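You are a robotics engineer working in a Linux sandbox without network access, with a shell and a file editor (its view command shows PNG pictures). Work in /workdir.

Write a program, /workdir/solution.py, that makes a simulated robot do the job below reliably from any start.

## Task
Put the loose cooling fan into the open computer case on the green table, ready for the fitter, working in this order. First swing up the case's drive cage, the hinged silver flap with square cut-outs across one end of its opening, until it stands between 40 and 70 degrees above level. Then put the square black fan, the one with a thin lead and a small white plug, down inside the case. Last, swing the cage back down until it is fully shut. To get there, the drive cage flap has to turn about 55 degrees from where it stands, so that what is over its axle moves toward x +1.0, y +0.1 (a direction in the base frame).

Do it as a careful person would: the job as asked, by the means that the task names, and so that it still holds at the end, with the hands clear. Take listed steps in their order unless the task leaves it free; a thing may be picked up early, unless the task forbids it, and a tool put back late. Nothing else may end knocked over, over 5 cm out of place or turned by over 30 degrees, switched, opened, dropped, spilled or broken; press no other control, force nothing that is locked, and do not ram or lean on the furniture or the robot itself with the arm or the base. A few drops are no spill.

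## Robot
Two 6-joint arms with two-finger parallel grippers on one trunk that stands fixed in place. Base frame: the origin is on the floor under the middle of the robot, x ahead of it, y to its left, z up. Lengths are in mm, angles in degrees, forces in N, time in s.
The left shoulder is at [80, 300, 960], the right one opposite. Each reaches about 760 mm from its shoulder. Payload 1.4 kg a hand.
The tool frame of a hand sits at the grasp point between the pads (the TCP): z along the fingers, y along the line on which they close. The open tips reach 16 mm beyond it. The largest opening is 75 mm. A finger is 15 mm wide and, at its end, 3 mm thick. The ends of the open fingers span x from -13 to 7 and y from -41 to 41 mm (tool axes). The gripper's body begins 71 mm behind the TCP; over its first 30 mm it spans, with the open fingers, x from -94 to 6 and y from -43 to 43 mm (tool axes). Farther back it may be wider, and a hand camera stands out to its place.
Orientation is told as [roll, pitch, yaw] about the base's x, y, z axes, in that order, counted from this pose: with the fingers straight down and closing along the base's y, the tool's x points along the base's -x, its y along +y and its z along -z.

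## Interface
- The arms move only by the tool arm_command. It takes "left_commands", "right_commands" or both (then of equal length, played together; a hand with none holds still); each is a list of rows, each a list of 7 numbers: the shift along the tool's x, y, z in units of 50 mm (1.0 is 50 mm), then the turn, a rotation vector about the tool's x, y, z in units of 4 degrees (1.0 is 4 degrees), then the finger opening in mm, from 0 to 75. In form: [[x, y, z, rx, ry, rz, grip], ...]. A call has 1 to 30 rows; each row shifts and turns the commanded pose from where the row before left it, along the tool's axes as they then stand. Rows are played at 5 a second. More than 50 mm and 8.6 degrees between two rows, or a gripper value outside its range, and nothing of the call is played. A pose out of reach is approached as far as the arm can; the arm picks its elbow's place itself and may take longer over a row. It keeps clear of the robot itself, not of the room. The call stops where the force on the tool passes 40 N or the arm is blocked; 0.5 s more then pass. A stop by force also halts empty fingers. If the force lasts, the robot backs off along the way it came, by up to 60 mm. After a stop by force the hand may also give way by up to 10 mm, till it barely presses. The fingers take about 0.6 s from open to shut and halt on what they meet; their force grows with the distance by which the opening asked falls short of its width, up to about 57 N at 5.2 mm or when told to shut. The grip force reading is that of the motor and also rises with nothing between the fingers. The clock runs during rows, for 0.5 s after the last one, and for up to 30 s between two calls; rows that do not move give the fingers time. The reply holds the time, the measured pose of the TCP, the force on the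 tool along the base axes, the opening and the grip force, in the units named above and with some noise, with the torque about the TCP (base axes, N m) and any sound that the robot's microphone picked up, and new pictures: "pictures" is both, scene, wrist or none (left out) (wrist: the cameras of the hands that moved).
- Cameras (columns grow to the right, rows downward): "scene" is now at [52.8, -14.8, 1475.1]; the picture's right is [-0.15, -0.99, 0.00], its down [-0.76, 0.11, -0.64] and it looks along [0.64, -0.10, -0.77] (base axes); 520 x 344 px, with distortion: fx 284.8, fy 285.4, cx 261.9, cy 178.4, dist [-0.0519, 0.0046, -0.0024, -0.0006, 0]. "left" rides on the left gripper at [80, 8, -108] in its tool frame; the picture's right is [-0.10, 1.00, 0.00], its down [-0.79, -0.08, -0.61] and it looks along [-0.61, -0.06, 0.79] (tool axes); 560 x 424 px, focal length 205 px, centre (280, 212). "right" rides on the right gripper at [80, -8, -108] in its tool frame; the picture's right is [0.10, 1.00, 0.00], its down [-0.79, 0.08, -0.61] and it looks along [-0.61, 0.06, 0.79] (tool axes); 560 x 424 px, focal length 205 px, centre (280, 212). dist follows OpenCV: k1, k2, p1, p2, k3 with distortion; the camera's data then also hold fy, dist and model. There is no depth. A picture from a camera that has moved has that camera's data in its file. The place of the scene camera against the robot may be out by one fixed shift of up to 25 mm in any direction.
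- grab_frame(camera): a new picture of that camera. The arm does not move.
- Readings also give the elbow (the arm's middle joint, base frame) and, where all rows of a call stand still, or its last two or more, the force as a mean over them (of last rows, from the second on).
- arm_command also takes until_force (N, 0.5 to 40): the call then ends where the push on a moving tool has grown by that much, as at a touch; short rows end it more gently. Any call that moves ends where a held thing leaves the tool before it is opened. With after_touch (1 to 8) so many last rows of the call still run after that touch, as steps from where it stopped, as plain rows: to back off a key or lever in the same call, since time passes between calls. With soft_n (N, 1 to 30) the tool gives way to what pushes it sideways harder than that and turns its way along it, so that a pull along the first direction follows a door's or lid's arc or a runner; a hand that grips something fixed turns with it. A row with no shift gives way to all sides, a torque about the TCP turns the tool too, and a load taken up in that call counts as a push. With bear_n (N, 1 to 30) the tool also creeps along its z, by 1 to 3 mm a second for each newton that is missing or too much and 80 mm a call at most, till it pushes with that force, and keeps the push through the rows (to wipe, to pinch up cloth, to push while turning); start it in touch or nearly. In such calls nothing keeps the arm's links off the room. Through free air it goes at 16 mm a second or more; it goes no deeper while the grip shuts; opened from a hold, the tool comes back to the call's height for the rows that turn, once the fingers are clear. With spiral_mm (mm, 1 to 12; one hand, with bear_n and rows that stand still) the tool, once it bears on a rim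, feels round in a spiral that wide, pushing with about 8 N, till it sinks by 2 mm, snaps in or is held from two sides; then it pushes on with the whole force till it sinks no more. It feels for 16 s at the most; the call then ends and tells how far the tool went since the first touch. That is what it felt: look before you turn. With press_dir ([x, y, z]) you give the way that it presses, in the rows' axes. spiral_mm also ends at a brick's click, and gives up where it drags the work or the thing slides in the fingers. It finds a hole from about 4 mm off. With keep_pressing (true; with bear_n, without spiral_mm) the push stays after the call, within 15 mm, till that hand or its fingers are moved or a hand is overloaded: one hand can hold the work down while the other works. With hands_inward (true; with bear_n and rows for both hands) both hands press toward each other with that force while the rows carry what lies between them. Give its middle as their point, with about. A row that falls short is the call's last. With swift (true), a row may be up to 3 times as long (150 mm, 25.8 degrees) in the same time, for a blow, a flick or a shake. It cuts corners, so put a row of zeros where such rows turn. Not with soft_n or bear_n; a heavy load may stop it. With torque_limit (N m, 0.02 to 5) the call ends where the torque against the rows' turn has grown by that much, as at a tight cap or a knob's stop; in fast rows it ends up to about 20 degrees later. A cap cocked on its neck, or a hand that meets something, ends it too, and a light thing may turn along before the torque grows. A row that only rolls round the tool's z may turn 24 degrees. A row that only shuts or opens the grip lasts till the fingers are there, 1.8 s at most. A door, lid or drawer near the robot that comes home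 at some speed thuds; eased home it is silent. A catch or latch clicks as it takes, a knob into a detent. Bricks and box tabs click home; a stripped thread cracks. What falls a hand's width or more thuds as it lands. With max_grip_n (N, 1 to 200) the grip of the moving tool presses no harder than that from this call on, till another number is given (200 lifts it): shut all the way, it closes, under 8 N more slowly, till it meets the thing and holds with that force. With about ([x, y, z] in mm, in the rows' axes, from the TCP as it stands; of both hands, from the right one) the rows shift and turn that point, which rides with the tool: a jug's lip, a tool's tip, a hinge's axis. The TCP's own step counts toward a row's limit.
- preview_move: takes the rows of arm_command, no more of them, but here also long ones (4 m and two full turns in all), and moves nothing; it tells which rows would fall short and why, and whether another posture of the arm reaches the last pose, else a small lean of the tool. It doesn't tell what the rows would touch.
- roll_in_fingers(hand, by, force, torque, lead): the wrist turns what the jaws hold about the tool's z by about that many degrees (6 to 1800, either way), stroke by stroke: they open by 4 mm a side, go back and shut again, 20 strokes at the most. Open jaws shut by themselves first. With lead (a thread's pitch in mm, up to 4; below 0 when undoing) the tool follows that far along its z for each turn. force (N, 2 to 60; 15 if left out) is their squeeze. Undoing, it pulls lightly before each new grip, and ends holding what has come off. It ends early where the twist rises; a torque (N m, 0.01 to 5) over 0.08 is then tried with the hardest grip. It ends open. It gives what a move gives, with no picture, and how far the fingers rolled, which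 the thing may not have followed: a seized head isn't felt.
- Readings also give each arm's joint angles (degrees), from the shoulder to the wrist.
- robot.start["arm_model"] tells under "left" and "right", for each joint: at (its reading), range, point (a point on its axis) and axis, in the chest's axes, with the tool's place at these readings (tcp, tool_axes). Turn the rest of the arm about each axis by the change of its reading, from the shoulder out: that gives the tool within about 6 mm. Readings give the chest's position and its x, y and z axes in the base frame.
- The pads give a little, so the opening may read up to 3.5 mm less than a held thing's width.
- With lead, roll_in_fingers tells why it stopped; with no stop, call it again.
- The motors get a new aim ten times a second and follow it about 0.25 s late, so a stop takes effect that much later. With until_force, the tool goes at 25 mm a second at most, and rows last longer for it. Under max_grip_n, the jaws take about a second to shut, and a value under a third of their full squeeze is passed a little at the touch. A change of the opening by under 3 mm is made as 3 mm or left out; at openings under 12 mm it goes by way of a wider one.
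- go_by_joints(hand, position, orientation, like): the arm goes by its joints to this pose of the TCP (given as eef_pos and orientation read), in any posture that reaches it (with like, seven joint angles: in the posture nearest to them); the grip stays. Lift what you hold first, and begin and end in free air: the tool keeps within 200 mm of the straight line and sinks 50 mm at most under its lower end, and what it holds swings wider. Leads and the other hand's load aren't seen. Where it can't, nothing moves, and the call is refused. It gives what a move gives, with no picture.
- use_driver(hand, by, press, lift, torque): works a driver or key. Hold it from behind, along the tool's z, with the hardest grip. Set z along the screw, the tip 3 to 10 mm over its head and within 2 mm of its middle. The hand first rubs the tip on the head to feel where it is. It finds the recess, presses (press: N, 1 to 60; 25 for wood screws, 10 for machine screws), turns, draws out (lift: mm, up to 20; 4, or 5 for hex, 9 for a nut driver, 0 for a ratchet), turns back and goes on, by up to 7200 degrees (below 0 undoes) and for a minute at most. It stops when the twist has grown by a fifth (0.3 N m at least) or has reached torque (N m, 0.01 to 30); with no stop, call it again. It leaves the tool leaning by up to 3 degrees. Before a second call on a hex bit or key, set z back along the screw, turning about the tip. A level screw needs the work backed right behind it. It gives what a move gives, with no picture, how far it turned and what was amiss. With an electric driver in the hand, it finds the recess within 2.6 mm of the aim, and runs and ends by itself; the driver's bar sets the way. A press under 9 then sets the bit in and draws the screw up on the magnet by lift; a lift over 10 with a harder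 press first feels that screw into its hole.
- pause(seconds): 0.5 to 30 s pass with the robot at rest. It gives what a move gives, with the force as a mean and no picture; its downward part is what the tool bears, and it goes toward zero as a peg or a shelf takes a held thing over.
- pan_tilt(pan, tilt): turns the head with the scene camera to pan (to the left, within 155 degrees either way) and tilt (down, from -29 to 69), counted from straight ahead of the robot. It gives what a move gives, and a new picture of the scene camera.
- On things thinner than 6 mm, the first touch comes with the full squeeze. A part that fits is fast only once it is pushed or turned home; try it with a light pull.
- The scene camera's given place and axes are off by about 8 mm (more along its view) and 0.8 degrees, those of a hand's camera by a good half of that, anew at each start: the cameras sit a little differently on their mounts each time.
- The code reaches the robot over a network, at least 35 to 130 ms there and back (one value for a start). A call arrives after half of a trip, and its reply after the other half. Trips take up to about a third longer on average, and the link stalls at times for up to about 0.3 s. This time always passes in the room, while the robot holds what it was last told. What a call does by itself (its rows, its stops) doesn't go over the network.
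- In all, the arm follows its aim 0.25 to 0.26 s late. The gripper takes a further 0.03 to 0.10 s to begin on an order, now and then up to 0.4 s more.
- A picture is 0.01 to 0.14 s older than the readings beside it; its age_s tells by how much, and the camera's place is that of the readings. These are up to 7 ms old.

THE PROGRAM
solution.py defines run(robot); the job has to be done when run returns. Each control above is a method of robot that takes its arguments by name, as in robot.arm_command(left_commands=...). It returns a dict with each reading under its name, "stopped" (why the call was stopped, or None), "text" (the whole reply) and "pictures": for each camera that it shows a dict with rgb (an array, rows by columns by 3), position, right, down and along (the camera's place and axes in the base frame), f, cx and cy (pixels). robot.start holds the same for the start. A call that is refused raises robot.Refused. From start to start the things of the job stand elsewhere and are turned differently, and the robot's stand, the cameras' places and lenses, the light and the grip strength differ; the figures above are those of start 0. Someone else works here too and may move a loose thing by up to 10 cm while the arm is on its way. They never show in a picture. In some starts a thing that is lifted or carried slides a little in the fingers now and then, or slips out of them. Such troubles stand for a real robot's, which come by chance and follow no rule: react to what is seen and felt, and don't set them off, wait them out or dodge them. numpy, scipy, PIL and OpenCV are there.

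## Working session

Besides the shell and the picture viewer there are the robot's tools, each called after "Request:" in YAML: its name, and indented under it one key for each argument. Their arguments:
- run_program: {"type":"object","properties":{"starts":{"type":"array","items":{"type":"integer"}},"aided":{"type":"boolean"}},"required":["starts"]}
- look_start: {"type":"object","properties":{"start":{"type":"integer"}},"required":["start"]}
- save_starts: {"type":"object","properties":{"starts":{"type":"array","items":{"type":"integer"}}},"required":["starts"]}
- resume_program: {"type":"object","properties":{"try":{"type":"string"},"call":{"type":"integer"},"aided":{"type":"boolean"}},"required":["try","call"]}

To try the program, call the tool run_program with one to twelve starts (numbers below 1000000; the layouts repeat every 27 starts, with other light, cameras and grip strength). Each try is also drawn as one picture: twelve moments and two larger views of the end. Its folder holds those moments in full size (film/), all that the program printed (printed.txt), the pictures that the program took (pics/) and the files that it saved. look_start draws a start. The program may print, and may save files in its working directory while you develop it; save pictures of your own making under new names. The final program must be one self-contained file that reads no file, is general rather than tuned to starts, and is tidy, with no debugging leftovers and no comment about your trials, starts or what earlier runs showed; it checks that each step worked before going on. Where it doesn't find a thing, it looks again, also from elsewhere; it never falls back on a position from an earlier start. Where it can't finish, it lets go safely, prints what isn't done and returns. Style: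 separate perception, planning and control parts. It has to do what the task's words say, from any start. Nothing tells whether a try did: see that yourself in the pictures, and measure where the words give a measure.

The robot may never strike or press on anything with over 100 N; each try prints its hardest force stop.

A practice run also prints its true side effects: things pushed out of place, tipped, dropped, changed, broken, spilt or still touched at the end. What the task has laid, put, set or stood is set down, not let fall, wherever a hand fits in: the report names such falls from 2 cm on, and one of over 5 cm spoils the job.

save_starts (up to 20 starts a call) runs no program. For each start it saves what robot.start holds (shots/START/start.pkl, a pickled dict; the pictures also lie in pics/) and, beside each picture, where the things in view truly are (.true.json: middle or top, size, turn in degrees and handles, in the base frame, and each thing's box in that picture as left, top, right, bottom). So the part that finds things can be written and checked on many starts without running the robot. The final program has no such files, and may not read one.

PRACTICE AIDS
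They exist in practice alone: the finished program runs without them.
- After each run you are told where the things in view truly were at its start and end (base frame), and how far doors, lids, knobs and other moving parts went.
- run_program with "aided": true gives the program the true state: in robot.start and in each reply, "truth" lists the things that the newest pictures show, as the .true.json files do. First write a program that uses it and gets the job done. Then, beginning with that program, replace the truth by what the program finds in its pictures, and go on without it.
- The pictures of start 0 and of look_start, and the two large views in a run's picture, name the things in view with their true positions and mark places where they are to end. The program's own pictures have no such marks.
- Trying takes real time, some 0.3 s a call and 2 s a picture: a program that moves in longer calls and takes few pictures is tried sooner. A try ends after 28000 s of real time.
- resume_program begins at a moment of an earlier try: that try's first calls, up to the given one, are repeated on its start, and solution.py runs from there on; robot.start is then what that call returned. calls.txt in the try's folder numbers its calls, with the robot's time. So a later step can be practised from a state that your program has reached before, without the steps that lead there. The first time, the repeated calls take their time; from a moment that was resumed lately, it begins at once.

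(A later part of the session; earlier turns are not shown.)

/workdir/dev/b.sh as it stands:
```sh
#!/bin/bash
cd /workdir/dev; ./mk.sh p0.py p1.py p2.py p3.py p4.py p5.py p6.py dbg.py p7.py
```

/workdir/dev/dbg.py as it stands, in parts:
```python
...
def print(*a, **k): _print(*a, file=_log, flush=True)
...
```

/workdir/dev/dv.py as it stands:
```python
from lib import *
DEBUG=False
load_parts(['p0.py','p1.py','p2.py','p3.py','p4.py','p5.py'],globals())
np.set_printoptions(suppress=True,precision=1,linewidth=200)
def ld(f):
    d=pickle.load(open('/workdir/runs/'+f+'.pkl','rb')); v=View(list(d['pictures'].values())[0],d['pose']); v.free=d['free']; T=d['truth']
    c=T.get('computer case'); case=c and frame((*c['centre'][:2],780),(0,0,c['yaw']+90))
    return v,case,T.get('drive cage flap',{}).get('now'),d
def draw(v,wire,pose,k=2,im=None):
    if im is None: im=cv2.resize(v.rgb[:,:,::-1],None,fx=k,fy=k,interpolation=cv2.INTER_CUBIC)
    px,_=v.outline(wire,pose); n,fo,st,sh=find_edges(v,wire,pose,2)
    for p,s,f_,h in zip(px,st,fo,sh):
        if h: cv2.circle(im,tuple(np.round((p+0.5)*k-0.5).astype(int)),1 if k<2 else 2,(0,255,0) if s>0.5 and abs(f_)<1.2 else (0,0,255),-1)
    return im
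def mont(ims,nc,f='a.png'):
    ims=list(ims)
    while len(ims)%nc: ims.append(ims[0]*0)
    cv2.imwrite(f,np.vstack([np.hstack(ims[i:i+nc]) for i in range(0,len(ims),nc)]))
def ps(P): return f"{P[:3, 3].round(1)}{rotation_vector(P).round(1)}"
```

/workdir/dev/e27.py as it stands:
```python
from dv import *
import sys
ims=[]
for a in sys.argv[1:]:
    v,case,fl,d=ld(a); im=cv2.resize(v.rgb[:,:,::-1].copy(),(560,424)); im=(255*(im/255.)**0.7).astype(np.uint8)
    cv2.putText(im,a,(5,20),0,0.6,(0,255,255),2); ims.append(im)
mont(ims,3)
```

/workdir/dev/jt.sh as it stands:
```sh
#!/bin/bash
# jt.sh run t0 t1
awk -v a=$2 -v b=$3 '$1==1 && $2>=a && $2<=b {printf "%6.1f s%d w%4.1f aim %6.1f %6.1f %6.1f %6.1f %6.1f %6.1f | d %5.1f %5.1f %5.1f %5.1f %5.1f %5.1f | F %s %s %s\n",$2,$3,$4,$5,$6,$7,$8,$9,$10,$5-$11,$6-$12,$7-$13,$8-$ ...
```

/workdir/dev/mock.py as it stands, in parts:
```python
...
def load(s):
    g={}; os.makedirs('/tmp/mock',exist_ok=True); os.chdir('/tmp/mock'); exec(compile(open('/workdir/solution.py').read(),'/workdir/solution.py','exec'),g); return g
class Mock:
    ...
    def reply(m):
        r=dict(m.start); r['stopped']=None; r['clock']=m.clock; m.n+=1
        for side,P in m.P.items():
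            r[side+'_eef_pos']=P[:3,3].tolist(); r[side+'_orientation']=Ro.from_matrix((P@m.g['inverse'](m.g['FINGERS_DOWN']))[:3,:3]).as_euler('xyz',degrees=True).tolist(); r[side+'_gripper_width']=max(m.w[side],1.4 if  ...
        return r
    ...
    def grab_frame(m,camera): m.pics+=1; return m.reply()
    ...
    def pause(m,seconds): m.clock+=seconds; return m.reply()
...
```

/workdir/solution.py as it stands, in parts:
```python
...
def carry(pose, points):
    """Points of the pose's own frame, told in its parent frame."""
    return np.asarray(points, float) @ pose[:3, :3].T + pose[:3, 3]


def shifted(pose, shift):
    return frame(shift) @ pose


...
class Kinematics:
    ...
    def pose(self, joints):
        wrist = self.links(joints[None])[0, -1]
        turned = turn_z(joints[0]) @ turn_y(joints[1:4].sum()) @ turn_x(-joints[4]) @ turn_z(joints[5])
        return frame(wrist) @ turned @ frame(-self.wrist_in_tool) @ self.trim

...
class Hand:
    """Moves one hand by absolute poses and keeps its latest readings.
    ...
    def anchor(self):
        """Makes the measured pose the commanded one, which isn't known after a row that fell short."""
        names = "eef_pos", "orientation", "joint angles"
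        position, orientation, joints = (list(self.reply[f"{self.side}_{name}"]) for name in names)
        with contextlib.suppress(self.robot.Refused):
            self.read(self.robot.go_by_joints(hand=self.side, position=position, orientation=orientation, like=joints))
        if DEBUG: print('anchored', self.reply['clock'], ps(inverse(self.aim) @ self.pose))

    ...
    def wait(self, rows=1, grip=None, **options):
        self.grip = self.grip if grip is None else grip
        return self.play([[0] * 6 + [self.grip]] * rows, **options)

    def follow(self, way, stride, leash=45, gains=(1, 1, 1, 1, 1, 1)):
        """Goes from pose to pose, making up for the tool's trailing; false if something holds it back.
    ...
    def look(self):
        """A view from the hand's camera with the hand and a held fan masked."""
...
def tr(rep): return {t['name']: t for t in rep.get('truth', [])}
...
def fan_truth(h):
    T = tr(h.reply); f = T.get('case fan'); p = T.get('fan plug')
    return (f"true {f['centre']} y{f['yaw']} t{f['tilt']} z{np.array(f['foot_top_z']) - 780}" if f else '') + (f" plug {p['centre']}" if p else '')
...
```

View /workdir/dev/a.png

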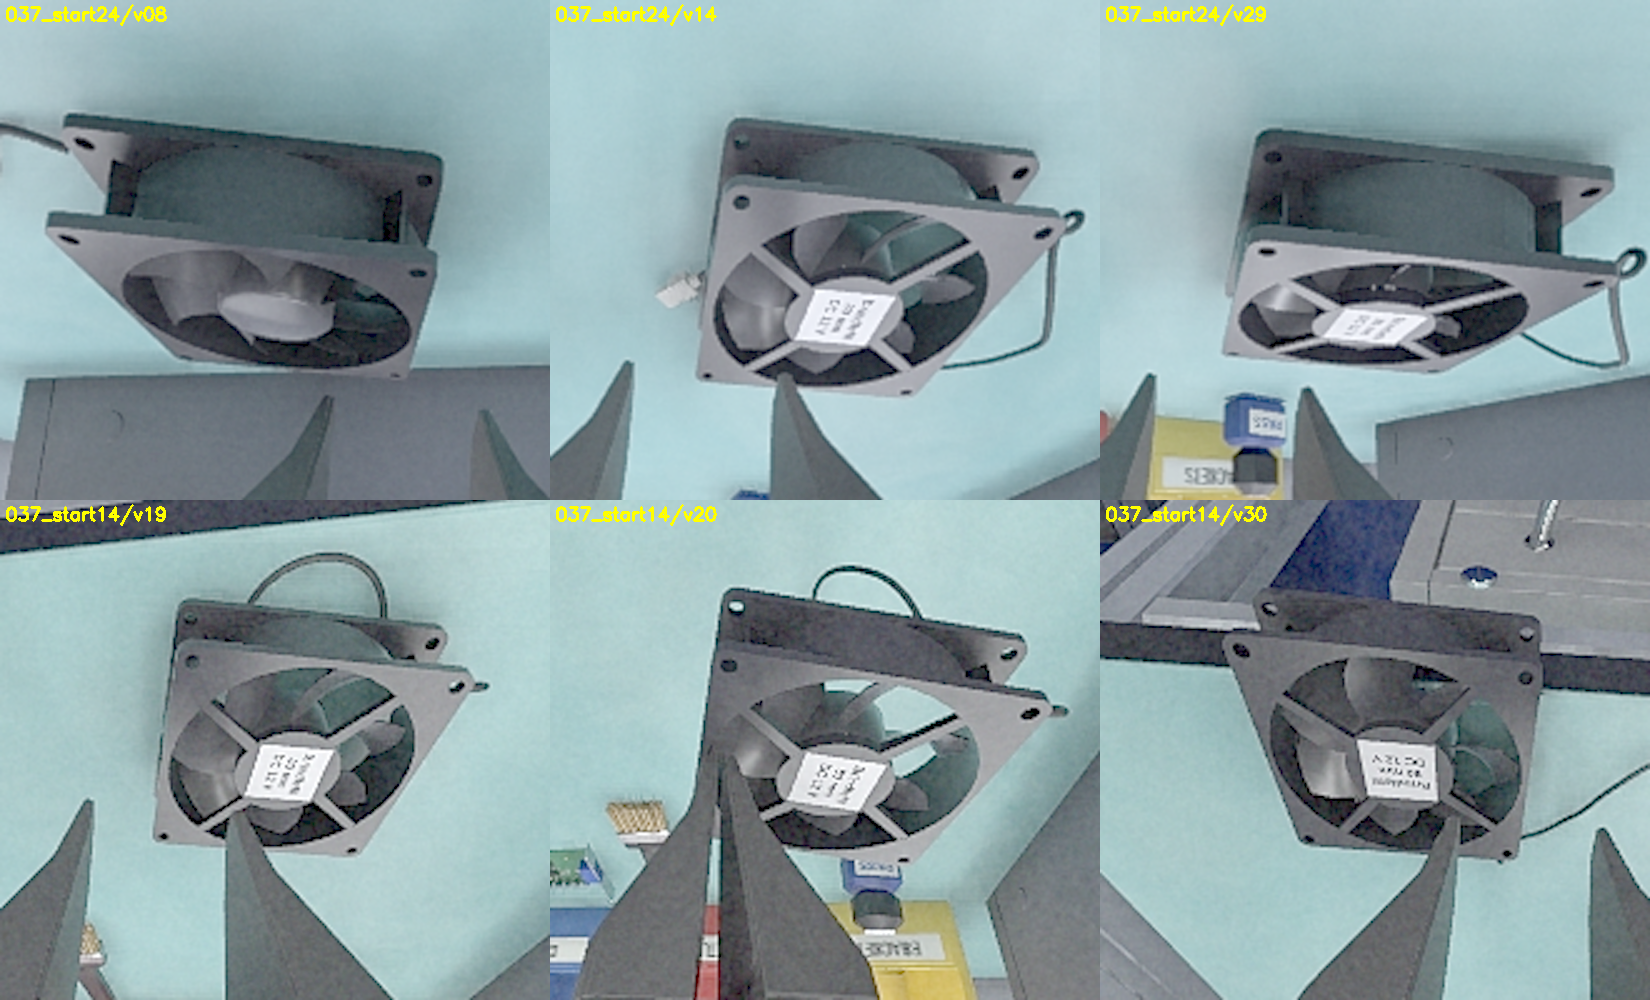

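```bash
cd /workdir/dev; sed -n '56,135p' /workdir/runs/037_start14/log.txt | grep -v "spot\|fan fit 2[23]" | cut -c1-190; ./jt.sh 037_start14 150 260
```

```text
     black 0.98
   true [492.0, -283.0, 792.0] y14.0 t0 z[ 0. 25.] plug [516.0, -357.0, 785.0]
standing 16 90 180 25 90 [ 20. -20. -24.] [-26.  54. 107. -71.  70.  90.] [93. 88. 86.]
  fan fit 12 0.87 216 [ 484.7 -281.1  773.3][  -5.     2.7 -168.8] [ 5.   3.  -4.4][-0.2 -0.7  0.2] true [492.0, -283.0, 792.0] y14.0 t0 z[ 0. 25.] plug [516.0, -357.0, 785.0]
  fan fit 13 0.86 204 [ 486.1 -283.7  773.2][  -5.1    2.8 -169. ] [-0.9  2.8  0. ][-0.1 -0.  -0.2] true [492.0, -283.0, 792.0] y14.0 t0 z[ 0. 25.] plug [516.0, -357.0, 785.0]
pinched 1.4 [ 8.2 -1.1 -0.8] [-16.2  -2.2 -17. ]
   roll 158.9 [0.6 2.5 0.2] 1.4 true [500.0, -286.0, 832.0] y-18.0 t90 z[11. 93.] plug [515.0, -357.0, 784.0]
  TEXT 159.9 right hand out of reach, approached as far as the arm can: row 2 (row 2: joint 4 at its end (1 is at the shoulder); short by 6.0 mm and 3.0 degrees)
  TEXT 159.9 right hand out of reach, approached as far as the arm can: row 2 (row 2: joint 4 at its end (1 is at the shoulder); short by 6.0 mm and 3.0 degrees)
STOPPED right None [-0.4, 0.9, 4.1]
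anchored 160.7 [ 0.1 -0.2  0.5][0.1 0.1 0.5]
   sunk 160.7 8 [2.5 1.6 6.5] [-0.3 -0.4  0.2] 1.4 true [501.0, -286.0, 831.0] y-17.0 t91 z[10. 92.] plug [515.0, -357.0, 784.0]
  fan fit 14 0.29 240 [ 502.5 -288.5  807.2][ -17.5 -116.3  116.4] [ 6.9 30.   9.1][-0.  -1.7  2.6] true [480.0, -337.0, 798.0] y-12.0 t176 z[ 2. 33.]
out true [480.0, -337.0, 798.0] y-12.0 t176 z[ 2. 33.]
scene 16 0.81 [665.   31.  764.6][-0.1  0.3 -0.2]
  fan fit 17 0.8 240 [ 478.9 -330.6  781.9][-0.2 -1.8 74.5]
     black 0.9
   true [480.0, -337.0, 798.0] y-12.0 t176 z[ 2. 33.]
standing 18 270 0 15 90 [  20. -100.   24.] [  9.  52. 111. -73. -64. -90.] [82. 76. 75.]
  fan fit 18 0.8 206 [ 481.  -334.3  781.9][  0.9  -1.2 -15.7] [ 3.  -2.9  0.1][-0.3  0.1 -0.2] true [480.0, -337.0, 798.0] y-12.0 t176 z[ 2. 33.]
  fan fit 19 0.83 197 [ 481.3 -335.   782.3][  0.8  -1.1 -15.7] [ 0.4 -0.6  0.4][-0.   0.1 -0. ] true [480.0, -337.0, 798.0] y-12.0 t176 z[ 2. 33.]
pinched 0.0 [ 2.2 -0.6 -6.6] [ -3.9   2.8 -11.3]
out true [461.0, -341.0, 897.0] y-13.0 t176 z[101. 132.]
scene 21 0.82 [665.2  31.1 764.5][-0.1  0.3 -0.1]
   true [469.0, -346.0, 884.0] y-7.0 t178 z[ 90. 118.] plug [404.0, -331.0, 726.0]
     black 0.99
   true [473.0, -434.0, 880.0] y-18.0 t179 z[ 87. 114.]
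  fan fit 24 0.64 240 [ 392.3 -572.6  799.8][-66.9  71.  -73.3] [ 7.5 -0.3 34.1][ 4.4 14.8  0.5] true [480.0, -530.0, 843.0] y-75.0 t174 z[44. 81.]
hold (0, 20, 0) [ 8.  9. 12. 14. 14. 15.]
clasped 0.0 [ 0.4 -0.3  2.4][ 0.1  0.1 -0.1]
out true [434.0, -580.0, 792.0] y-92.0 t180 z[ 0. 25.]
scene 27 0.82 [665.   31.1 764.6][-0.1  0.3 -0.1]
  fan fit 28 0.82 240 [ 434.2 -571.3  777.4][ 3.  -0.3 84.3]
     black 0.9
   true [434.0, -580.0, 792.0] y-92.0 t180 z[ 0. 25.] plug [406.0, -404.0, 761.0]
standing 64 90 180 15 90 [ 20.  40. -24.] [-56.  55. 105. -69.  71.  90.] [72. 66. 64.]
  fan fit 29 0.81 208 [ 431.7 -569.2  778. ][  3.7  -3.6 174.6] [ 2.7 -1.9  0.4][-0.2 -0.7  0.3] true [434.0, -580.0, 792.0] y-92.0 t180 z[ 0. 25.] plug [406.0, -404.0, 761.0]
  fan fit 30 0.8 202 [ 431.8 -570.3  778. ][  3.9  -3.7 174.5] [-0.2  1.1  0.1][-0.1 -0.1 -0.1] true [434.0, -580.0, 792.0] y-92.0 t180 z[ 0. 25.] plug [406.0, -404.0, 761.0]
pinched 0.0 [ 1.  -1.5  1.1] [ -1.6   2.1 -21.1]
out true [435.0, -580.0, 792.0] y-92.0 t180 z[ 0. 25.] plug [406.0, -404.0, 761.0]
scene 32 0.82 [665.2  31.  764.6][-0.1  0.3 -0.2]
 150.6 s0 w20.2 aim    5.7   33.3   89.9   35.7    4.1   -3.9 | d  -0.4   1.2   0.8  -0.1   0.3  -0.2 | F 0.2 0.4 3.3
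 151.7 s0 w20.2 aim    5.7   33.8   90.3   36.3    4.1   -3.9 | d  -0.3   1.7   1.1   0.9   0.1  -0.2 | F 0.1 1.0 6.2
 153.5 s0 w 1.4 aim    5.7   33.8   90.3   36.3    4.1   -3.9 | d  -0.3   1.5   1.2   1.1   0.6  -0.2 | F -1.1 -0.5 5.4
 158.9 s0 w 1.4 aim  -25.4   58.0  103.4  -76.1   70.7   95.2 | d  -0.4   1.4  -0.7  -6.9   0.2   2.1 | F -0.1 0.3 3.4
 159.9 s0 w 1.4 aim  -25.7   62.2  101.1  -84.4   70.8   97.5 | d  -0.6   5.0  -2.2 -15.2   0.1   4.6 | F -0.4 0.9 4.1
 161.4 s0 w 1.4 aim  -25.0   57.2  103.2  -68.9   70.8   93.2 | d   0.0  -0.0   0.0   0.0   0.0   0.0 | F -0.1 0.7 0.7
 163.2 s0 w20.2 aim  -25.0   57.2  103.2  -68.9   70.8   93.2 | d  -0.1   0.1  -0.0  -0.1   0.1   0.1 | F 0.0 -0.4 0.8
 164.2 s0 w20.2 aim  -26.7   56.6  103.1  -68.1   72.5   93.0 | d  -0.2  -0.4  -0.1   0.2   0.3   0.1 | F 0.2 -0.5 -3.1
 165.2 s0 w20.2 aim  -29.1   55.3  102.9  -66.6   74.9   92.8 | d  -0.2  -0.7  -0.4   0.1   0.3   0.3 | F 1.2 -0.4 -1.5
 166.6 s0 w20.2 aim  -30.1   48.5  104.1  -61.8   76.0   93.0 | d  -0.3  -0.9  -0.1   1.1   0.6  -0.1 | F 3.8 -1.9 -4.9
 172.4 s0 w74.9 aim   -9.5   28.4   70.2   66.1   -3.4   10.6 | d   0.1   0.1   0.0   0.1  -0.4  -0.4 | F 0.7 -0.8 0.0
 173.2 s0 w74.9 aim   -9.5   28.4   70.2   66.1   -3.4   10.6 | d   0.2   0.1  -0.0   0.1  -0.4  -0.4 | F -3.1 0.2 -0.8
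 175.5 s0 w74.9 aim   -9.6   28.2   70.2   65.9   -2.9   11.0 | d  -0.0  -0.0   0.0  -0.0   0.0  -0.1 | F -2.2 -0.7 -0.8
 177.3 s0 w45.0 aim   -9.6   28.2   70.2   65.9   -2.9   11.0 | d  -0.0  -0.0   0.1  -0.0   0.0  -0.1 | F -1.8 -1.2 -1.1
 179.1 s0 w45.0 aim   -9.3   25.3   58.9   80.2   -3.0   11.4 | d   0.1  -0.7  -0.6   0.3  -0.2   0.2 | F -0.3 -0.9 -3.0
 179.9 s0 w45.0 aim   -9.3   25.3   58.9   80.2   -3.0   11.4 | d   0.1  -0.7  -0.6   0.3  -0.2   0.2 | F 0.4 -1.2 -2.3
 181.7 s0 w74.9 aim  -27.2   12.6   71.3   86.1    0.4   -2.2 | d  -0.2   0.0  -0.1   0.5   0.1  -0.3 | F 5.0 -1.8 1.4
 187.4 s0 w74.9 aim   -9.8   28.4   71.9   64.4    0.3   -1.0 | d   0.0   0.4   0.1  -0.4   0.0  -0.1 | F 3.0 -2.1 1.0
 188.2 s0 w74.9 aim   -9.8   28.4   71.9   64.4    0.3   -1.0 | d   0.0   0.3   0.1  -0.4   0.0  -0.1 | F -0.9 -1.0 0.7
 194.7 s0 w40.0 aim  -10.1   29.1   78.6   56.1   -0.3    5.5 | d  -0.0   0.7   0.4  -0.5  -0.2   0.1 | F -1.7 0.8 1.1
 195.7 s0 w40.0 aim  -10.1   30.5   80.3   53.7   -0.4    5.6 | d  -0.1   0.8   0.1  -0.3  -0.3  -0.1 | F -0.7 0.0 1.7
 196.5 s0 w40.0 aim  -10.2   30.6   80.0   53.8   -0.6    5.4 | d  -0.1   0.6  -0.2  -0.2  -0.2  -0.3 | F -0.4 0.2 0.3
 197.3 s0 w40.0 aim  -10.2   30.4   79.7   53.9   -0.5    5.3 | d  -0.2   0.2  -0.0  -0.3  -0.0  -0.4 | F -4.9 1.1 -0.6
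 198.1 s0 w40.0 aim  -10.3   30.0   79.9   53.8   -0.3    5.1 | d  -0.1  -0.1   0.0   0.1  -0.1  -0.1 | F 0.2 0.4 -0.5
 198.8 s0 w40.0 aim  -10.3   30.0   79.9   53.8   -0.3    5.1 | d  -0.1  -0.1   0.0   0.1  -0.1  -0.1 | F 0.4 0.5 -1.0
 201.5 s0 w40.0 aim  -10.5   31.9   81.3   50.8   -0.6    5.3 | d  -0.1   0.4   0.4  -0.3  -0.4   0.1 | F 0.4 0.6 2.5
 202.3 s0 w40.0 aim  -10.5   32.4   81.7   50.4   -0.9    5.5 | d  -0.1   0.7   0.0   0.1  -0.1   0.2 | F 2.2 0.1 2.3
 203.0 s0 w40.0 aim  -10.5   32.4   81.7   50.4   -0.9    5.5 | d  -0.1   0.7   0.1   0.0  -0.1   0.2 | F 0.2 0.9 1.4
 205.8 s0 w20.2 aim  -10.5   32.4   81.7   50.4   -0.9    5.5 | d  -0.1   0.7   0.0   0.1  -0.1   0.1 | F 0.5 0.4 0.9
 206.6 s0 w20.2 aim  -10.5   33.2   81.5   50.0   -0.6    5.4 | d  -0.2   0.5  -0.1  -0.3   0.1   0.0 | F -1.4 0.1 0.5
 207.3 s0 w20.2 aim  -10.6   33.4   81.8   48.8   -0.4    5.4 | d  -0.2   0.6   0.1  -0.3   0.3  -0.0 | F -2.9 1.3 1.8
 208.1 s0 w20.2 aim  -10.6   33.8   82.3   48.3   -0.2    5.3 | d  -0.1   0.7   0.1  -0.2   0.2   0.1 | F 1.0 0.8 1.4
 208.9 s0 w20.2 aim  -10.5   34.1   82.6   47.8   -0.4    5.4 | d   0.0   0.9  -0.1   0.0   0.1   0.1 | F -3.3 1.5 2.0
 210.3 s0 w20.2 aim  -10.4   35.4   83.3   46.0   -0.5    5.4 | d   0.2   1.7   0.1  -0.7   0.2   0.3 | F -2.7 -0.9 3.9
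 211.4 s0 w19.8 aim  -10.3   36.3   83.6   45.3   -0.3    5.6 | d   0.1   2.4   0.4  -1.3   0.4   0.3 | F -2.2 -1.1 8.1
 213.2 s0 w 0.0 aim  -10.3   36.3   83.6   45.3   -0.3    5.6 | d   0.2   1.5   0.3  -0.4   0.2   0.4 | F 0.8 0.0 4.7
 214.0 s0 w 0.0 aim  -10.5   34.8   83.2   45.6   -0.5    5.2 | d   0.1   0.0   0.0   0.1   0.1   0.0 | F 1.2 0.0 -1.1
 220.3 s0 w 2.2 aim  -10.5   34.8   83.2   45.6   -0.5    5.2 | d   0.1   0.1  -0.1   0.4   0.1  -0.1 | F 2.2 0.5 0.1
 221.1 s0 w 2.2 aim  -10.5   34.4   83.1   46.1   -0.5    5.2 | d   0.1  -0.2  -0.2   0.8   0.1  -0.1 | F 3.0 -0.8 0.2
 221.9 s0 w 2.2 aim  -10.5   33.5   82.7   47.5   -0.5    5.2 | d  -0.1  -0.8  -0.5   0.7   0.1  -0.2 | F 4.8 -0.7 -3.3
 223.3 s0 w 2.2 aim  -10.7   30.2   78.9   53.6   -0.5    5.1 | d  -0.0  -1.2  -0.3  -0.1   0.0   0.1 | F 5.3 0.2 -3.6
 224.1 s0 w 2.5 aim  -10.6   31.4   79.2   53.7   -0.5    5.0 | d  -0.1   0.1  -0.1  -0.0   0.1  -0.1 | F 3.8 -0.1 0.1
 230.7 s0 w 2.5 aim  -10.6   31.4   79.2   53.7   -0.5    5.0 | d  -0.1   0.0  -0.0  -0.1   0.1   0.2 | F -2.3 0.3 0.0
 233.4 s0 w 2.5 aim  -10.5   25.3   72.3   66.8   -0.7    4.9 | d   0.1  -0.4  -0.7  -0.0  -0.1   0.2 | F 6.1 -0.2 0.7
 234.2 s0 w 2.5 aim  -10.5   25.3   72.3   66.8   -0.7    4.9 | d   0.1  -0.4  -0.6  -0.1  -0.0   0.1 | F -4.0 1.1 -3.4
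 236.4 s0 w 2.5 aim  -27.2   12.6   71.3   86.1    0.4   -2.2 | d  -0.1  -0.8  -0.4   0.2   0.2  -0.2 | F -3.1 3.6 -3.8
 242.0 s0 w 2.5 aim  -10.3   29.1   70.7   65.5    0.0   -0.1 | d   0.2   0.4  -0.4  -0.4  -0.3   0.2 | F 2.3 -0.2 -0.4
 242.8 s0 w 2.5 aim  -10.3   29.1   70.7   65.5    0.0   -0.1 | d   0.0   0.3  -0.4   0.0  -0.0   0.2 | F -3.8 0.4 -0.9
```

```bash
cd /workdir; ls dev | tr '\n' ' '; ls runs | tr '\n' ' '; ls *.md dev/*.md 2>/dev/null; for r in $(ls -d runs/0[0-2]* | awk -F_ '!s[$1]++'); do echo "== $r $(wc -l < $r/solution.py) $(grep -c 'grip=75' $r/solution.py)"; done | tr '\n' ' '; grep -il "inside grip\|spread\|expand" dev/*.py runs/*/solution.py | head
```

```text
a.png avg.py b.png b.sh ba.pkl ba.py base.py casefit.py dbg.py dv.py e1.py e10.py e11.py e12.py e13.py e14.py e15.py e16.py e17.py e18.py e19.py e2.py e20.py e21.py e22.py e23.py e24.py e25.py e26.py e27.py e28.py e29.py e3.py e30.py e31.py e32.py e33.py e34.py e35.py e36.py e37.py e38.py e39.py e4.py e40.py e41.py e5.py e6.py e7.py e8.py e9.py fanfit.py fanviews.pkl fin.py fing.py fingba.py geo.py hand.py holds.pkl jt.sh kin.py lib.py log.txt m0.png m1.png m2.png mk.sh mock.py mockpatch.py mont.py old old2 old3 p0.py p1.py p2.py p3.py p4.py p5.py p6.py p7.py plot.py pnp1.py poses.pkl ref.pkl show.py sm.sh sweep.py t1.py t10.py t11.py t12.py t2.py t3.py t4.py t5.py t6.py t7.py t8.py t9.py tab.py x1.py x2.py x3.py x4.py x5.py x6.py x7.py x8.py zoom.py 002_start1 004_start15 005_start15 006_start15 007_start15 008_start15 009_start15 010_start0 010_start1 010_start10 010_start14 010_start16 010_start22 010_start25 010_start42 010_start8 010_start9 011_start11 011_start12 011_start16 011_start18 011_start20 011_start23 011_start3 011_start4 011_start5 011_start6 012_start15 012_start6 012_start8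 013_start15 013_start6 013_start8 014_start17 014_start20 015_start15 015_start24 016_start17 016_start18 016_start2 016_start6 017_start18 018_start27 018_start33 018_start35 018_start45 018_start50 018_start51 019_start55 019_start56 019_start57 019_start58 019_start59 019_start61 020_start55 021_start55 022_start55 022_start56 022_start59 023_start55 023_start57 023_start59 023_start61 024_start55 025_start56 026_start55 026_start9 027_start4 028_start9 029_start55 029_start59 030_start55 030_start59 031_start0 031_start2 031_start8 032_start17 032_start18 032_start24 032_start6 033_start2 034_start2 035_start12 035_start14 035_start19 035_start2 035_start24 035_start7 036_start0 037_start12 037_start14 037_start15 037_start19 037_start23 037_start24 == runs/002_start1   == runs/004_start15 87 1 == runs/005_start15 111 2 == runs/006_start15 101 3 == runs/007_start15 530 1 == runs/008_start15 530 1 == runs/009_start15 528 1 == runs/010_start0 595 0 == runs/011_start11 599 1 == runs/012_start15 889 0 == runs/013_start15 889 0 == runs/014_start17 896 0 == runs/015_start15 1208 1 == runs/016_start17 1212 1 == runs/017_start18 1230 1 == runs/018_start27 1307 1 == runs/019_start55 1314 1 == runs/020_start55 1354 2 == runs/021_start55 1363 1 == runs/022_start55 1357 1 == runs/023_start55 1357 1 == runs/024_start55 1385 1 == runs/025_start56 1386 1 == runs/026_start55 1371 1 == runs/027_start4 1339 1 == runs/028_start9 1339 1 == runs/029_start55 1461 2 dev/casefit.py
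dev/e4.py
dev/e6.py
dev/fanfit.py
dev/fingba.py
dev/p2.py
dev/p5.py
dev/x2.py
runs/007_start15/solution.py
runs/008_start15/solution.pybash: runs/002_start1/solution.py: No such file or directory
grep: runs/002_start1/solution.py: No such file or directory
```

```bash
cd /workdir; ls dev/old dev/old2 dev/old3; for t in 4 5 6 7 8 9 10 11 12; do echo "=== t$t"; grep -v "^$" dev/t$t.py | head -40 | cut -c1-170 | grep -n "def \|grip=\|#" | head -12; done
```

```text
dev/old:
p0.py
p1.py
p2.py
p3.py
p4.py
p5.py
p6.py
p7.py

dev/old2:
p0.py
p1.py
p2.py
p3.py
p4.py
p5.py
p6.py
p7.py

dev/old3:
dbg.py
p0.py
p1.py
p2.py
p3.py
p4.py
p5.py
p6.py
p7.py
=== t4
3:def truth(s):
=== t5
=== t6
=== t7
=== t8
=== t9
=== t10
3:def rect(f,P,x0,x1,y0,y1,k):
=== t11
6:    def sc(p): 
=== t12
7:    def sc(p,each=False): 
```

```bash
cd /workdir; for t in x2 x3 x4 x5 x6 x7 x8; do echo "=== $t"; grep -v "^$" dev/$t.py | cut -c1-150 | head -34; done | head -190
```

```text
=== x2
def spread(yaw, lean):
    pose = FINGERS_DOWN @ turn_y(lean)
    tips = carry(pose, FINGERTIP)
    lowest = tips[tips[:, 2].argmin()]
    middle = tips.mean(axis=0) + min(1, abs(lean) / 20) * (lowest - tips.mean(axis=0))
    return turn_z(yaw) @ shifted(pose, (-middle[0], 0, ROTOR_TOP - lowest[2]))
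def rep(h, tag):
    h.wait(pictures='wrist'); f = tr(h.reply).get('case fan')
    s = f"{carry(inverse(h.pose), f['centre']).round(1)} z {f['centre'][2]} yaw {f['yaw']} tilt {f['tilt']}" if f else 'unseen'
    print(tag, h.reply['clock'], 'w', h.opening, 'gf', h.reply['right_grip_force'], s)
def touch_down(h, goal):
    idle = 0
    for _ in range(20):
        z = (h.pose - goal)[2, 3]
        h.follow([shifted(goal, (0, 0, z - 4))], 5)
        now = (h.pose - goal)[2, 3]
        idle = idle + 1 if z - now < 1 and now < 8 else 0
        print('    td', (h.pose - goal)[:3, 3].round(1), (h.aim - h.pose)[:3, 3].round(1), h.reply['right_force'])
        if idle >= 3: return
def run(robot):
    job = Job(robot); job.clear_view(); job.find_case(); h = job.right
    fan = job.find_fan()
    for lean, dyaw, grip, waits in ((-30, 0, 75, 8), (-30, 0, 72, 8), (-40, 0, 72, 2), (-50, 0, 72, 2), (-12, 0, 72, 2)):
        bearing = np.degrees(np.arctan2(*(fan[:3, 3] - h.arm.root)[1::-1]))
        yaw = round((bearing - yaw_of(fan) - dyaw) / 90) * 90 + dyaw
        grasp = spread(yaw, lean)
        h.travel(shifted(fan @ grasp, (0, 0, 50)), job.solids, grip=56)
        for height, shift in ((40, 8), (20, 4)):
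            h.settle(shifted(fan @ grasp, (0, 0, height)))
            fit = fit_fan(h.look(), fan, shift, 2.5); fan = fit.pose
        touch_down(h, fan @ grasp)
        print('== lean', lean, grip, (h.pose - fan @ grasp)[:3, 3].round(1))
        h.look(); rep(h, 'down')
        h.wait(6, grip=grip); rep(h, 'spread')
=== x3
def touch_down(h, goal):
    idle = 0
    for _ in range(20):
        z = (h.pose - goal)[2, 3]
        if not h.follow([shifted(goal, (0, 0, z - 4))], 5, 35): break
        idle = idle + 1 if z - (h.pose - goal)[2, 3] < 1 else 0
        if idle >= 2 and (h.pose - h.aim)[2, 3] > 13: break
    return f"td {(h.pose - goal)[:3, 3].round(1)} {(h.aim - h.pose)[:3, 3].round(1)}"
def run(robot):
    job = Job(robot); job.clear_view(); job.find_case(); h = job.right
    fan = job.find_fan()
    grasp = plan_grasp(h.arm, upright(fan), job.case, 55)
    for cycle in range(4):
        up, cost = way_off_table(h.arm, job.case, 55, upright(fan) @ grasp, grasp)
        if strain(h.arm, np.array([fan @ grasp]), hand_balls(40), job.solids)[0] > 100: print('X far'); return
        h.travel(shifted(fan @ grasp, (0, 0, 50)), job.solids, grip=40)
        for height, shift in ((40, 8), (20, 4)):
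            h.settle(shifted(fan @ grasp, (0, 0, height)))
            fit = fit_fan(h.look(), fan, shift, 2.5); fan = fit.pose
        h.wait(3, grip=20)
        along = np.cross(grasp[:3, 1], (0, 0, 1)); along *= np.sign(along @ grasp[:3, 0])
        s = touch_down(h, fan @ shifted(grasp, 4 * along))
        h.wait(5, grip=0); h.grasp = grasp; t0 = h.reply['clock']
        print('X', cycle, s, 'w', h.opening, 'gf', h.reply['right_grip_force'])
        h.move([h.pose], 8)
        way = [shifted(fan @ grasp, (0, 0, 25)), shifted(fan @ grasp, (0, 0, 45))] + [up[3], up[4]] * 12
        series = []
        for k, pose in enumerate(way):
            if not h.follow([pose], 5) or h.opening < 0.5:
                series.append(f"LOST at {k} t={h.reply['clock'] - t0:.0f}"); break
            if k % 6 == 1:
                h.look(); d = grasp @ inverse(h.grasp); d = inverse(grasp) @ inverse(d) @ grasp if 0 else d
                series.append(f"t{h.reply['clock'] - t0:.0f} z{d[2, 3]:.1f} r{rotation_vector(d)[:2].round(1)}")
        else:
=== x4
def grip_pose(angle, radius, lean):
    pose = FINGERS_DOWN @ turn_y(lean)
    tips = carry(pose, FINGERTIP)
    lowest = tips[tips[:, 2].argmin()]
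    middle = tips.mean(axis=0) + min(1, abs(lean) / 20) * (lowest - tips.mean(axis=0))
    return turn_z(angle) @ shifted(pose, (-middle[0], -radius, ROTOR_TOP - lowest[2]))
def sag(h, fan_in_hand, angle):
    h.grasp = None; v = h.look(); near = h.pose @ fan_in_hand
    fit = fit_fan(v, near, 4, 4); d = turn_z(-angle) @ inverse(near) @ fit.pose @ turn_z(angle)
    return f"({fit.share:.2f} x{d[0, 3]:.1f} z{carry(d, (0, -39, 23))[2] - 23:.1f} r{rotation_vector(d)[0]:.1f} w{h.opening})"
def press(h, goal, tech, along, wide):
    if tech == 'old':
        h.settle(shifted(goal, (0, 0, 6))); h.move([shifted(h.aim, (0, 0, -18))], 3)
    elif tech == 'back':
        g = shifted(goal, 6 * along)
        h.follow([shifted(g, (0, 0, z)) for z in (15, 11, 8, 5)], 10); h.follow([shifted(g, (0, 0, -12))], 3)
    elif tech.startswith('bear'):
        g = shifted(goal, 4 * along)
        h.follow([shifted(g, (0, 0, z)) for z in (15, 11, 8, 5)], 10)
        d = h.arm.trim[:3, :3] @ h.aim[:3, :3].T @ np.array([0, 0, -1.])
        h.wait(8, bear_n=float(tech[4:]), press_dir=[float(x) for x in d])
        s = f"{(h.pose - goal)[:3, 3].round(1)} F{h.reply['right_force']}"
        h.wait(6, grip=0, bear_n=float(tech[4:]), press_dir=[float(x) for x in d]); h.aim = h.pose
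        print('   reply', h.reply['text'][:400].replace('\n', ' | '))
        return s
    s = f"{(h.pose - goal)[:3, 3].round(1)} {(h.aim - h.pose)[:3, 3].round(0)}"
    h.wait(5, grip=0)
    return s
def trials(robot, plan, home=None):
    job = Job(robot); job.clear_view(); job.find_case(); h = job.right
    fan = job.find_fan(); home = fan[:3, 3] if home is None else np.array([*home, fan[2, 3]])
    for kind, lean, tech in plan:
        radius, first, wide = (39, 0, 20) if kind == 'wall' else (47, 45, 36)
        cost = lambda a: strain(h.arm, np.array([shifted(fan @ grip_pose(a, radius, lean), (0, 0, z)) for z in (-10, 50)]), hand_balls(40), job.solids
=== x5
def grip_pose(angle, radius, lean):
    pose = FINGERS_DOWN @ turn_y(lean)
    tips = carry(pose, FINGERTIP)
    lowest = tips[tips[:, 2].argmin()]
    middle = tips.mean(axis=0) + min(1, abs(lean) / 20) * (lowest - tips.mean(axis=0))
    return turn_z(angle) @ shifted(pose, (-middle[0], -radius, ROTOR_TOP - lowest[2]))
def seen(h, grasp, angle):
    """tool offset in the pinch's level frame"""
    h.grasp = None; v = h.look(); fit = fit_fan(v, h.pose @ inverse(grasp), 5, 3)
    real = turn_z(-angle) @ inverse(fit.pose) @ h.pose; nominal = turn_z(-angle) @ grasp
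    tip = carry(real, (0, 0, 16)) - carry(nominal, (0, 0, 16))
    return fit, tip, f"({fit.share:.1f} {tip.round(1)} r{rotation_vector(real @ inverse(nominal)).round(0)})"
def trials(robot, plan, home=None):
    job = Job(robot); job.clear_view(); job.find_case(); h = job.right
    fan = job.find_fan(); home = fan[:3, 3] if home is None else np.array([*home, fan[2, 3]])
    for lean in plan:
        radius, first, wide = (47, 45, 32)
        cost = lambda a: strain(h.arm, np.array([shifted(fan @ grip_pose(a, radius, lean), (0, 0, z)) for z in (-10, 50)]), hand_balls(40), job.solids
        angle = min(range(first, 360, 90), key=cost)
        if cost(angle) > 100: print('X', lean, 'unreachable'); continue
        grasp = grip_pose(angle, radius, lean)
        h.travel(shifted(fan @ grasp, (0, 0, 45)), job.solids, grip=wide)
        for height, shift in ((35, 10), (15, 4)):
            h.settle(shifted(fan @ grasp, (0, 0, height)))
            fit = fit_fan(h.look(), fan, shift, 2.5); fan = fit.pose
        if fit.share < 0.5: print('X no fit'); return
        goal = fan @ grasp
        along = np.cross(goal[:3, 1], (0, 0, 1)); along *= np.sign(along @ goal[:3, 0])
        g = shifted(goal, 4 * along)
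        h.follow([shifted(g, (0, 0, z)) for z in (11, 8, 5)], 10); h.follow([shifted(g, (0, 0, -12))], 3)
        s = seen(h, grasp, angle)[2]
        h.wait(5, grip=0); t0 = h.reply['clock']
        s += f' w{h.opening}'
        h.move([shifted(h.aim, (0, 0, 25))], 8)
=== x6
def side_pose(angle, r, z, tilt, roll):
    """tip centre at radius r on the ray of the angle, pointing at the fan's axis"""
    return turn_z(angle) @ tool_pose((r, 0, z), 180, tilt, roll) @ frame((0, 0, -16))
def rel(h, fan, angle):
    h.grasp = None; v = h.look(); fit = fit_fan(v, fan, 8, 4)
    tip = carry(turn_z(-angle) @ inverse(fit.pose) @ h.pose, (0, 0, 16))
    return fit.pose, f"({fit.share:.1f} tip {tip.round(1)}) {fan_truth(h)[:40]}"
def run(robot):
    job = Job(robot); job.clear_view(); job.find_case(); h = job.right
    fan = job.find_fan()
    cost = lambda a, roll: strain(h.arm, np.array([fan @ side_pose(a, r, z, 48, roll) for r, z in ((40, 12), (90, 50))]), hand_balls(20), job.solids[:
    angle, roll = min(itertools.product(range(45, 360, 90), (90, -90)), key=lambda k: cost(*k))
    print('X', angle, roll, cost(angle, roll))
    h.travel(fan @ side_pose(angle, 90, 60, 48, roll), job.solids, grip=0)
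    for r, z in ((80, 45), (70, 25), (64, 15), (57, 11), (52, 9), (47, 8), (42, 8), (36, 8)):
        h.settle(fan @ side_pose(angle, r, z, 48, roll), 1)
        new, s = rel(h, fan, angle)
        print('X', r, z, s)
        if r > 55: fan = new
    h.draw_back(40, 30)
=== x7
def run(robot):
    job = Job(robot); job.clear_view(); job.find_case(); h = job.right
    grasp = plan_clasp(h.arm, job.case, 55)
    for _ in range(4):
        fan = job.find_fan()
        if fan is None: return
        if not is_standing(fan): fan = job.stand_fan_up(fan, grasp)
        if DEBUG: print('stood', fan is not None, fan_truth(h))
        if fan is not None and job.take_fan(fan, grasp): break
        job.let_go(False)
    else: return
    p = h.pose
    for k in range(3):
        h.move([shifted(p, (0, 0, z)) for z in (100, 60, 100, 60)], 45); h.wait(10); h.look(); print('X', h.opening, ps(h.pose), fan_truth(h))
    h.follow([shifted(p, (0, 0, z)) for z in (30, 10, 0, -5)], 10); h.wait(5, grip=45); h.draw_back(50, 20); h.look(); print('X', fan_truth(h))
    job.park(h); fan = job.find_fan()
    if fan is not None: print('X again', job.take_fan(fan, grasp))
=== x8
MODEL = {'left': {'at': [0.06, 26.48, 0.0, 93.1, 59.71, 90.39, -0.13], 'range': [[-148.0, 173.0], [-88.0, 118.0], [0.0, 0.0], [2.0, 175.0], [-88.0, 88
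def run(robot):
    r = robot.grab_frame(camera='left')
    r2 = robot.pause(seconds=0.5)
    S = dict(r2); S['arm_model'] = MODEL; S['pictures'] = r['pictures']; S['chest position'] = [-0.1, 0.1, 960.0]; S['chest axes'] = [[1.0, 0.0, 0.0],
    class R: start = S; arm_command = robot.arm_command
    h = Hand(R, 'left')
    C = frame((522, 309, 780), (0, 0, 5))
    for i, P in enumerate([tool_pose((-60, 30, 290), -50, 0, 40), tool_pose((0, -10, 260), -50, 10, 80)]):
        h.move([C @ P], 15); v = h.look()
```

```bash
cd /workdir/dev; awk '$2>100 && $2<125' /workdir/runs/037_start24/calls.txt; ./jt.sh 037_start24 96 125; python3 - <<'E'
import pickle
d=pickle.load(open('/workdir/runs/037_start24/v08.pkl','rb'))
for k in ('case fan','fan lead','fan plug','fan rotor'): print(d['truth'].get(k))
E
```

```text
60 105.3 s arm_command
61 106.4 s arm_command
62 107.4 s arm_command
63 108.5 s arm_command
64 109.5 s arm_command
65 110.2 s arm_command
66 112.0 s arm_command
67 112.9 s arm_command
68 113.8 s arm_command
69 115.2 s arm_command
70 119.8 s arm_command
71 120.5 s arm_command
72 122.9 s arm_command
73 124.7 s arm_command
  96.9 s0 w20.0 aim   12.1   53.2   59.2   36.0   35.6  -44.9 | d  -0.0   0.8   0.9  -0.4  -0.2   0.1 | F 1.3 0.7 2.7
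  98.1 s0 w20.0 aim   12.1   53.4   59.8   36.4   35.1  -44.7 | d   0.1   0.9   1.2   1.2  -1.0   0.2 | F 0.5 -0.1 3.9
  99.8 s0 w 1.4 aim   12.1   53.4   59.8   36.4   35.1  -44.7 | d  -0.0   0.9   1.1   1.1  -1.2   0.1 | F 3.3 0.8 2.9
 105.3 s0 w 1.4 aim   -4.4   55.5   90.6  -54.7   52.1   86.5 | d  -0.1   0.5  -0.0  -1.1  -0.4   0.8 | F 1.4 0.4 2.1
 106.4 s0 w 1.4 aim   -4.5   58.4   89.8  -57.3   51.7   87.3 | d  -0.1   0.8  -0.4  -1.2  -0.5   0.2 | F -3.8 0.9 2.7
 107.4 s0 w 1.4 aim   -4.5   59.6   89.1  -58.1   51.6   86.8 | d  -0.2   0.6  -0.2  -0.2  -0.4  -0.2 | F -6.2 -0.7 4.5
 108.5 s0 w 1.4 aim   -4.6   60.3   88.9  -57.7   51.7   86.3 | d  -0.2   0.5   0.1   0.2  -0.3  -0.6 | F 0.9 0.9 -0.4
 109.5 s0 w 1.1 aim   -4.7   61.2   88.9  -57.8   51.8   85.9 | d  -0.2   1.2  -0.0   0.4  -0.3  -1.0 | F -3.8 1.0 5.4
 110.2 s0 w 1.4 aim   -4.4   60.0   88.9  -58.2   52.1   86.9 | d  -0.1   0.0   0.1   0.2  -0.1  -0.4 | F -0.7 1.3 0.4
 112.0 s0 w20.2 aim   -4.4   60.0   88.9  -58.2   52.1   86.9 | d  -0.1   0.0   0.0   0.3  -0.1  -0.4 | F -1.1 -0.7 0.8
 112.9 s0 w20.2 aim   -5.9   59.7   88.4  -57.4   53.6   86.9 | d  -0.2  -0.2  -0.5   0.8   0.2  -0.3 | F -2.1 0.1 0.6
 113.8 s0 w20.2 aim   -8.0   59.0   87.1  -55.6   55.9   86.9 | d  -0.3  -0.7  -0.9   0.8   0.5  -0.3 | F -1.3 0.0 -2.3
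 115.2 s0 w20.2 aim   -8.8   53.2   87.6  -51.3   56.9   87.0 | d  -0.1  -0.9  -0.1  -0.1   0.1   0.2 | F 5.2 -0.8 -5.2
 119.8 s0 w75.1 aim    6.2   45.3   49.0   53.1    0.1    0.5 | d   0.2   0.9  -0.7   0.5  -0.2  -0.2 | F -12.6 -1.2 -1.5
 120.5 s0 w75.1 aim    6.2   45.3   49.0   53.1    0.1    0.5 | d   0.2   0.9  -0.7   0.6  -0.2  -0.1 | F -5.6 -0.7 -0.9
 122.9 s0 w75.1 aim    5.9   44.4   49.7   52.5    0.3    0.6 | d   0.1   0.0   0.2  -0.2  -0.1  -0.1 | F -3.5 0.0 -1.0
 124.7 s0 w45.1 aim    5.9   44.4   49.7   52.5    0.3    0.6 | d   0.2   0.0   0.2  -0.2  -0.1  -0.0 | F 0.4 0.1 0.6
{'name': 'case fan', 'centre': [630.0, -125.0, 792.0], 'size': [80.0, 80.0, 25.0], 'yaw': 68.0, 'tilt': 0, 'foot_top_z': [780.0, 805.0]}
{'name': 'fan lead', 'centre': [677.0, -204.0, 782.0], 'corners': [[620.0, -247.0, 782.0], [709.0, -213.0, 781.0], [702.0, -165.0, 782.0], [655.0, -171.0, 783.0]], 'top_z': 783.0}
None
{'name': 'fan rotor', 'centre': [630.0, -125.0, 794.0], 'moves': 'turns', 'axis': [0.0, 0.0, 1.0], 'pivot': [630.0, -125.0, 780.0], 'now': -0.0, 'shut_open': [0.0, 360.0]}
```

```bash
cd /workdir/dev; cat > y0.py <<'E'


def resumed(robot, layout=24):
    r = robot.grab_frame(camera='right'); S0 = pickle.load(open(f'/workdir/shots/{layout}/start.pkl', 'rb'))
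    S = dict(robot.pause(seconds=0.5)); S['arm_model'] = S0['arm_model']; S['pictures'] = r['pictures']
    S['chest position'], S['chest axes'] = S0['chest position'], S0['chest axes']
    class R: start = S; arm_command = robot.arm_command; go_by_joints = robot.go_by_joints; Refused = robot.Refused
    return Hand(R, 'right')
def rep(h, tag):
    h.look(); T = tr(h.reply); print(tag, h.reply['clock'], 'w', h.opening, 'tip', carry(h.pose, (0, 0, 16)).round(1), fan_truth(h), 'rot', T.get('fan rotor', {}).get('now'), T.get('fan rotor', {}).get('axis'))
E
cat > y1.py <<'E'
def run(robot):
    h = resumed(robot); h.grip = 0; h.anchor(); rep(h, 'start'); print(tr(h.reply).get('fan lead'), h.pose.round(2))
    h.wait(5, grip=20); rep(h, 'open')
    p = h.pose; n = np.array([0.09, -1, 0])
    for out in (3, 6, 9, 12, 18, 28):
        h.follow([shifted(p, n * out + (0, 0, out / 4))], 12); rep(h, f'out {out}')
E
./b.sh; cat y0.py y1.py >> ../solution.py
```

```text
(no output)
```

Request:
resume_program:
  try: "037_start24"
  call: 65
  aided: true

```text
start 24: the program ran to its end; ended at 124 s after 18 calls; force stops 0; side effects: case fan is still touched; picture: runs/038_start24/film.png
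truly, at the start (base frame, mm): drive cage flap middle [770.0, 144.0, 932.0], turned to -0.0 degrees (shut 0.0, open 95.0); case fan middle [630.0, -125.0, 792.0], turned 68.0 degrees; computer case middle [681.0, 169.0, 860.0], turned -93.0 degrees; power supply fan rotor middle [521.0, 299.0, 883.0], turned to 0.0 degrees (shut 0.0, open 360.0); fan plug middle [620.0, -254.0, 782.0], turned 180.0 degrees; card slot cover middle [503.0, 68.0, 841.0], turned -93.0 degrees; processor fan rotor middle [609.0, 152.0, 844.0], turned to -0.0 degrees (shut 0.0, open 360.0); fan rotor middle [630.0, -125.0, 794.0], turned to -0.0 degrees (shut 0.0, open 360.0); fan lead middle [677.0, -204.0, 782.0]; low-profile memory module middle [682.0, 149.0, 805.0], turned -93.0 degrees; kitchen scale middle [680.0, 470.0, 789.0], turned -90.0 degrees; dust brush middle [827.0, -360.0, 786.0], turned -180.0 degrees
truly, at the end (base frame, mm): drive cage flap middle [792.0, 143.0, 984.0], turned to 55.5 degrees (shut 0.0, open 95.0); case fan middle [596.0, -168.0, 822.0], turned 3.0 degrees; computer case middle [681.0, 169.0, 860.0], turned -93.0 degrees; fan rotor middle [596.0, -170.0, 822.0], turned to -2.4 degrees (shut 0.0, open 360.0); fan lead middle [610.0, -177.0, 782.0]; fan plug middle [619.0, -258.0, 782.0], turned -138.0 degrees; pass stamp middle [830.0, -180.0, 815.0], turned -100.0 degrees; dust brush middle [827.0, -360.0, 786.0], turned -180.0 degrees; card slot cover middle [503.0, 68.0, 841.0], turned -93.0 degrees; power supply fan rotor middle [521.0, 299.0, 883.0], turned to 0.0 degrees (shut 0.0, open 360.0); processor fan rotor middle [609.0, 152.0, 844.0], turned to 0.0 degrees (shut 0.0, open 360.0); low-profile memory module middle [682.0, 149.0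, 805.0], turned -93.0 degrees; top blue drawer cabinet drawer middle [678.0, -40.0, 537.0], slid to 0.0 (shut 0.0, open 315.0); top grey drawer cabinet drawer middle [678.0, -380.0, 537.0], slid to 0.0 (shut 0.0, open 315.0); graphics card middle [842.0, -492.0, 787.0], turned -180.0 degrees; spare slot cover middle [1036.0, -159.0, 791.0], turned 177.0 degrees
truly, parts that move: drive cage flap turns from 0 (shut) to 95 (open) degrees: -0 at the start, -0 to 55.5 on the way, 55.5 at the end; power supply fan rotor turns from 0 (shut) to 360 (open) degrees: 0 at the start, 0 to 0 on the way, 0 at the end; processor fan rotor turns from 0 (shut) to 360 (open) degrees: -0 at the start, -0 to -0 on the way, 0 at the end; fan rotor turns from 0 (shut) to 360 (open) degrees: -0 at the start, -12.8 to -0 on the way, -2.4 at the end; top blue drawer cabinet drawer slides from 0 (shut) to 315 (open) mm: 0 at the start, 0 to 0 on the way, 0 at the end; top grey drawer cabinet drawer slides from 0 (shut) to 315 (open) mm: 0 at the start, 0 to 0 on the way, 0 at the end; second blue drawer cabinet drawer slides from 0 (shut) to 315 (open) mm: 0 at the start, 0 to 0 on the way, 0 at the end
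```

```bash
cd /workdir/dev; cat /workdir/runs/038_start24/log.txt | cut -c1-260; python3 e27.py 038_start24/v01 038_start24/v02 038_start24/v05 038_start24/v06 038_start24/v07 038_start24/v08
```

```text
anchored 112.0 [0.3 0.2 0.2][0.  0.  0.1]
start 112.8 w 1.4 tip [ 601.4 -169.3  873.4] true [598.0, -154.0, 825.0] y5.0 t91 z[ 2. 87.] plug [619.0, -258.0, 782.0] rot -5.3 [0.08, -1.0, -0.02]
{'name': 'fan lead', 'centre': [611.0, -177.0, 782.0], 'corners': [[615.0, -253.0, 782.0], [640.0, -188.0, 781.0], [600.0, -135.0, 782.0], [559.0, -148.0, 781.0]], 'top_z': 786.0} [[  -0.74   -0.03    0.67  590.7 ]
 [   0.67    0.03    0.74 -181.2 ]
 [  -0.04    1.     -0.    873.5 ]
 [   0.      0.      0.      1.  ]]
open 115.3 w 20.2 tip [ 601.4 -169.2  873.4] true [598.0, -154.0, 825.0] y5.0 t92 z[ 2. 88.] plug [619.0, -258.0, 782.0] rot -4.6 [0.08, -1.0, -0.04]
out 3 116.8 w 20.2 tip [ 601.3 -170.4  873.5] true [598.0, -154.0, 825.0] y5.0 t92 z[ 2. 88.] plug [619.0, -258.0, 782.0] rot -4.6 [0.08, -1.0, -0.04]
out 6 118.3 w 20.2 tip [ 601.3 -175.3  873.5] true [597.0, -157.0, 824.0] y5.0 t96 z[ 1. 88.] plug [619.0, -258.0, 782.0] rot -4.7 [0.08, -0.99, -0.11]
out 9 119.9 w 20.2 tip [ 601.9 -178.1  873.7] true [597.0, -159.0, 824.0] y5.0 t98 z[ 1. 88.] plug [619.0, -258.0, 782.0] rot -5.4 [0.08, -0.99, -0.15]
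out 12 121.4 w 20.2 tip [ 602.4 -181.8  875.2] true [597.0, -161.0, 824.0] y5.0 t101 z[ 1. 87.] plug [619.0, -258.0, 782.0] rot -4.9 [0.08, -0.98, -0.19]
out 18 122.9 w 20.2 tip [ 602.3 -187.1  875.2] true [597.0, -164.0, 823.0] y5.0 t106 z[ 0. 86.] plug [619.0, -258.0, 782.0] rot -2.4 [0.08, -0.96, -0.27]
out 28 124.4 w 20.2 tip [ 603.3 -197.2  877.7] true [596.0, -168.0, 822.0] y3.0 t109 z[ 0. 85.] plug [619.0, -258.0, 782.0] rot -2.4 [0.05, -0.94, -0.33]
```

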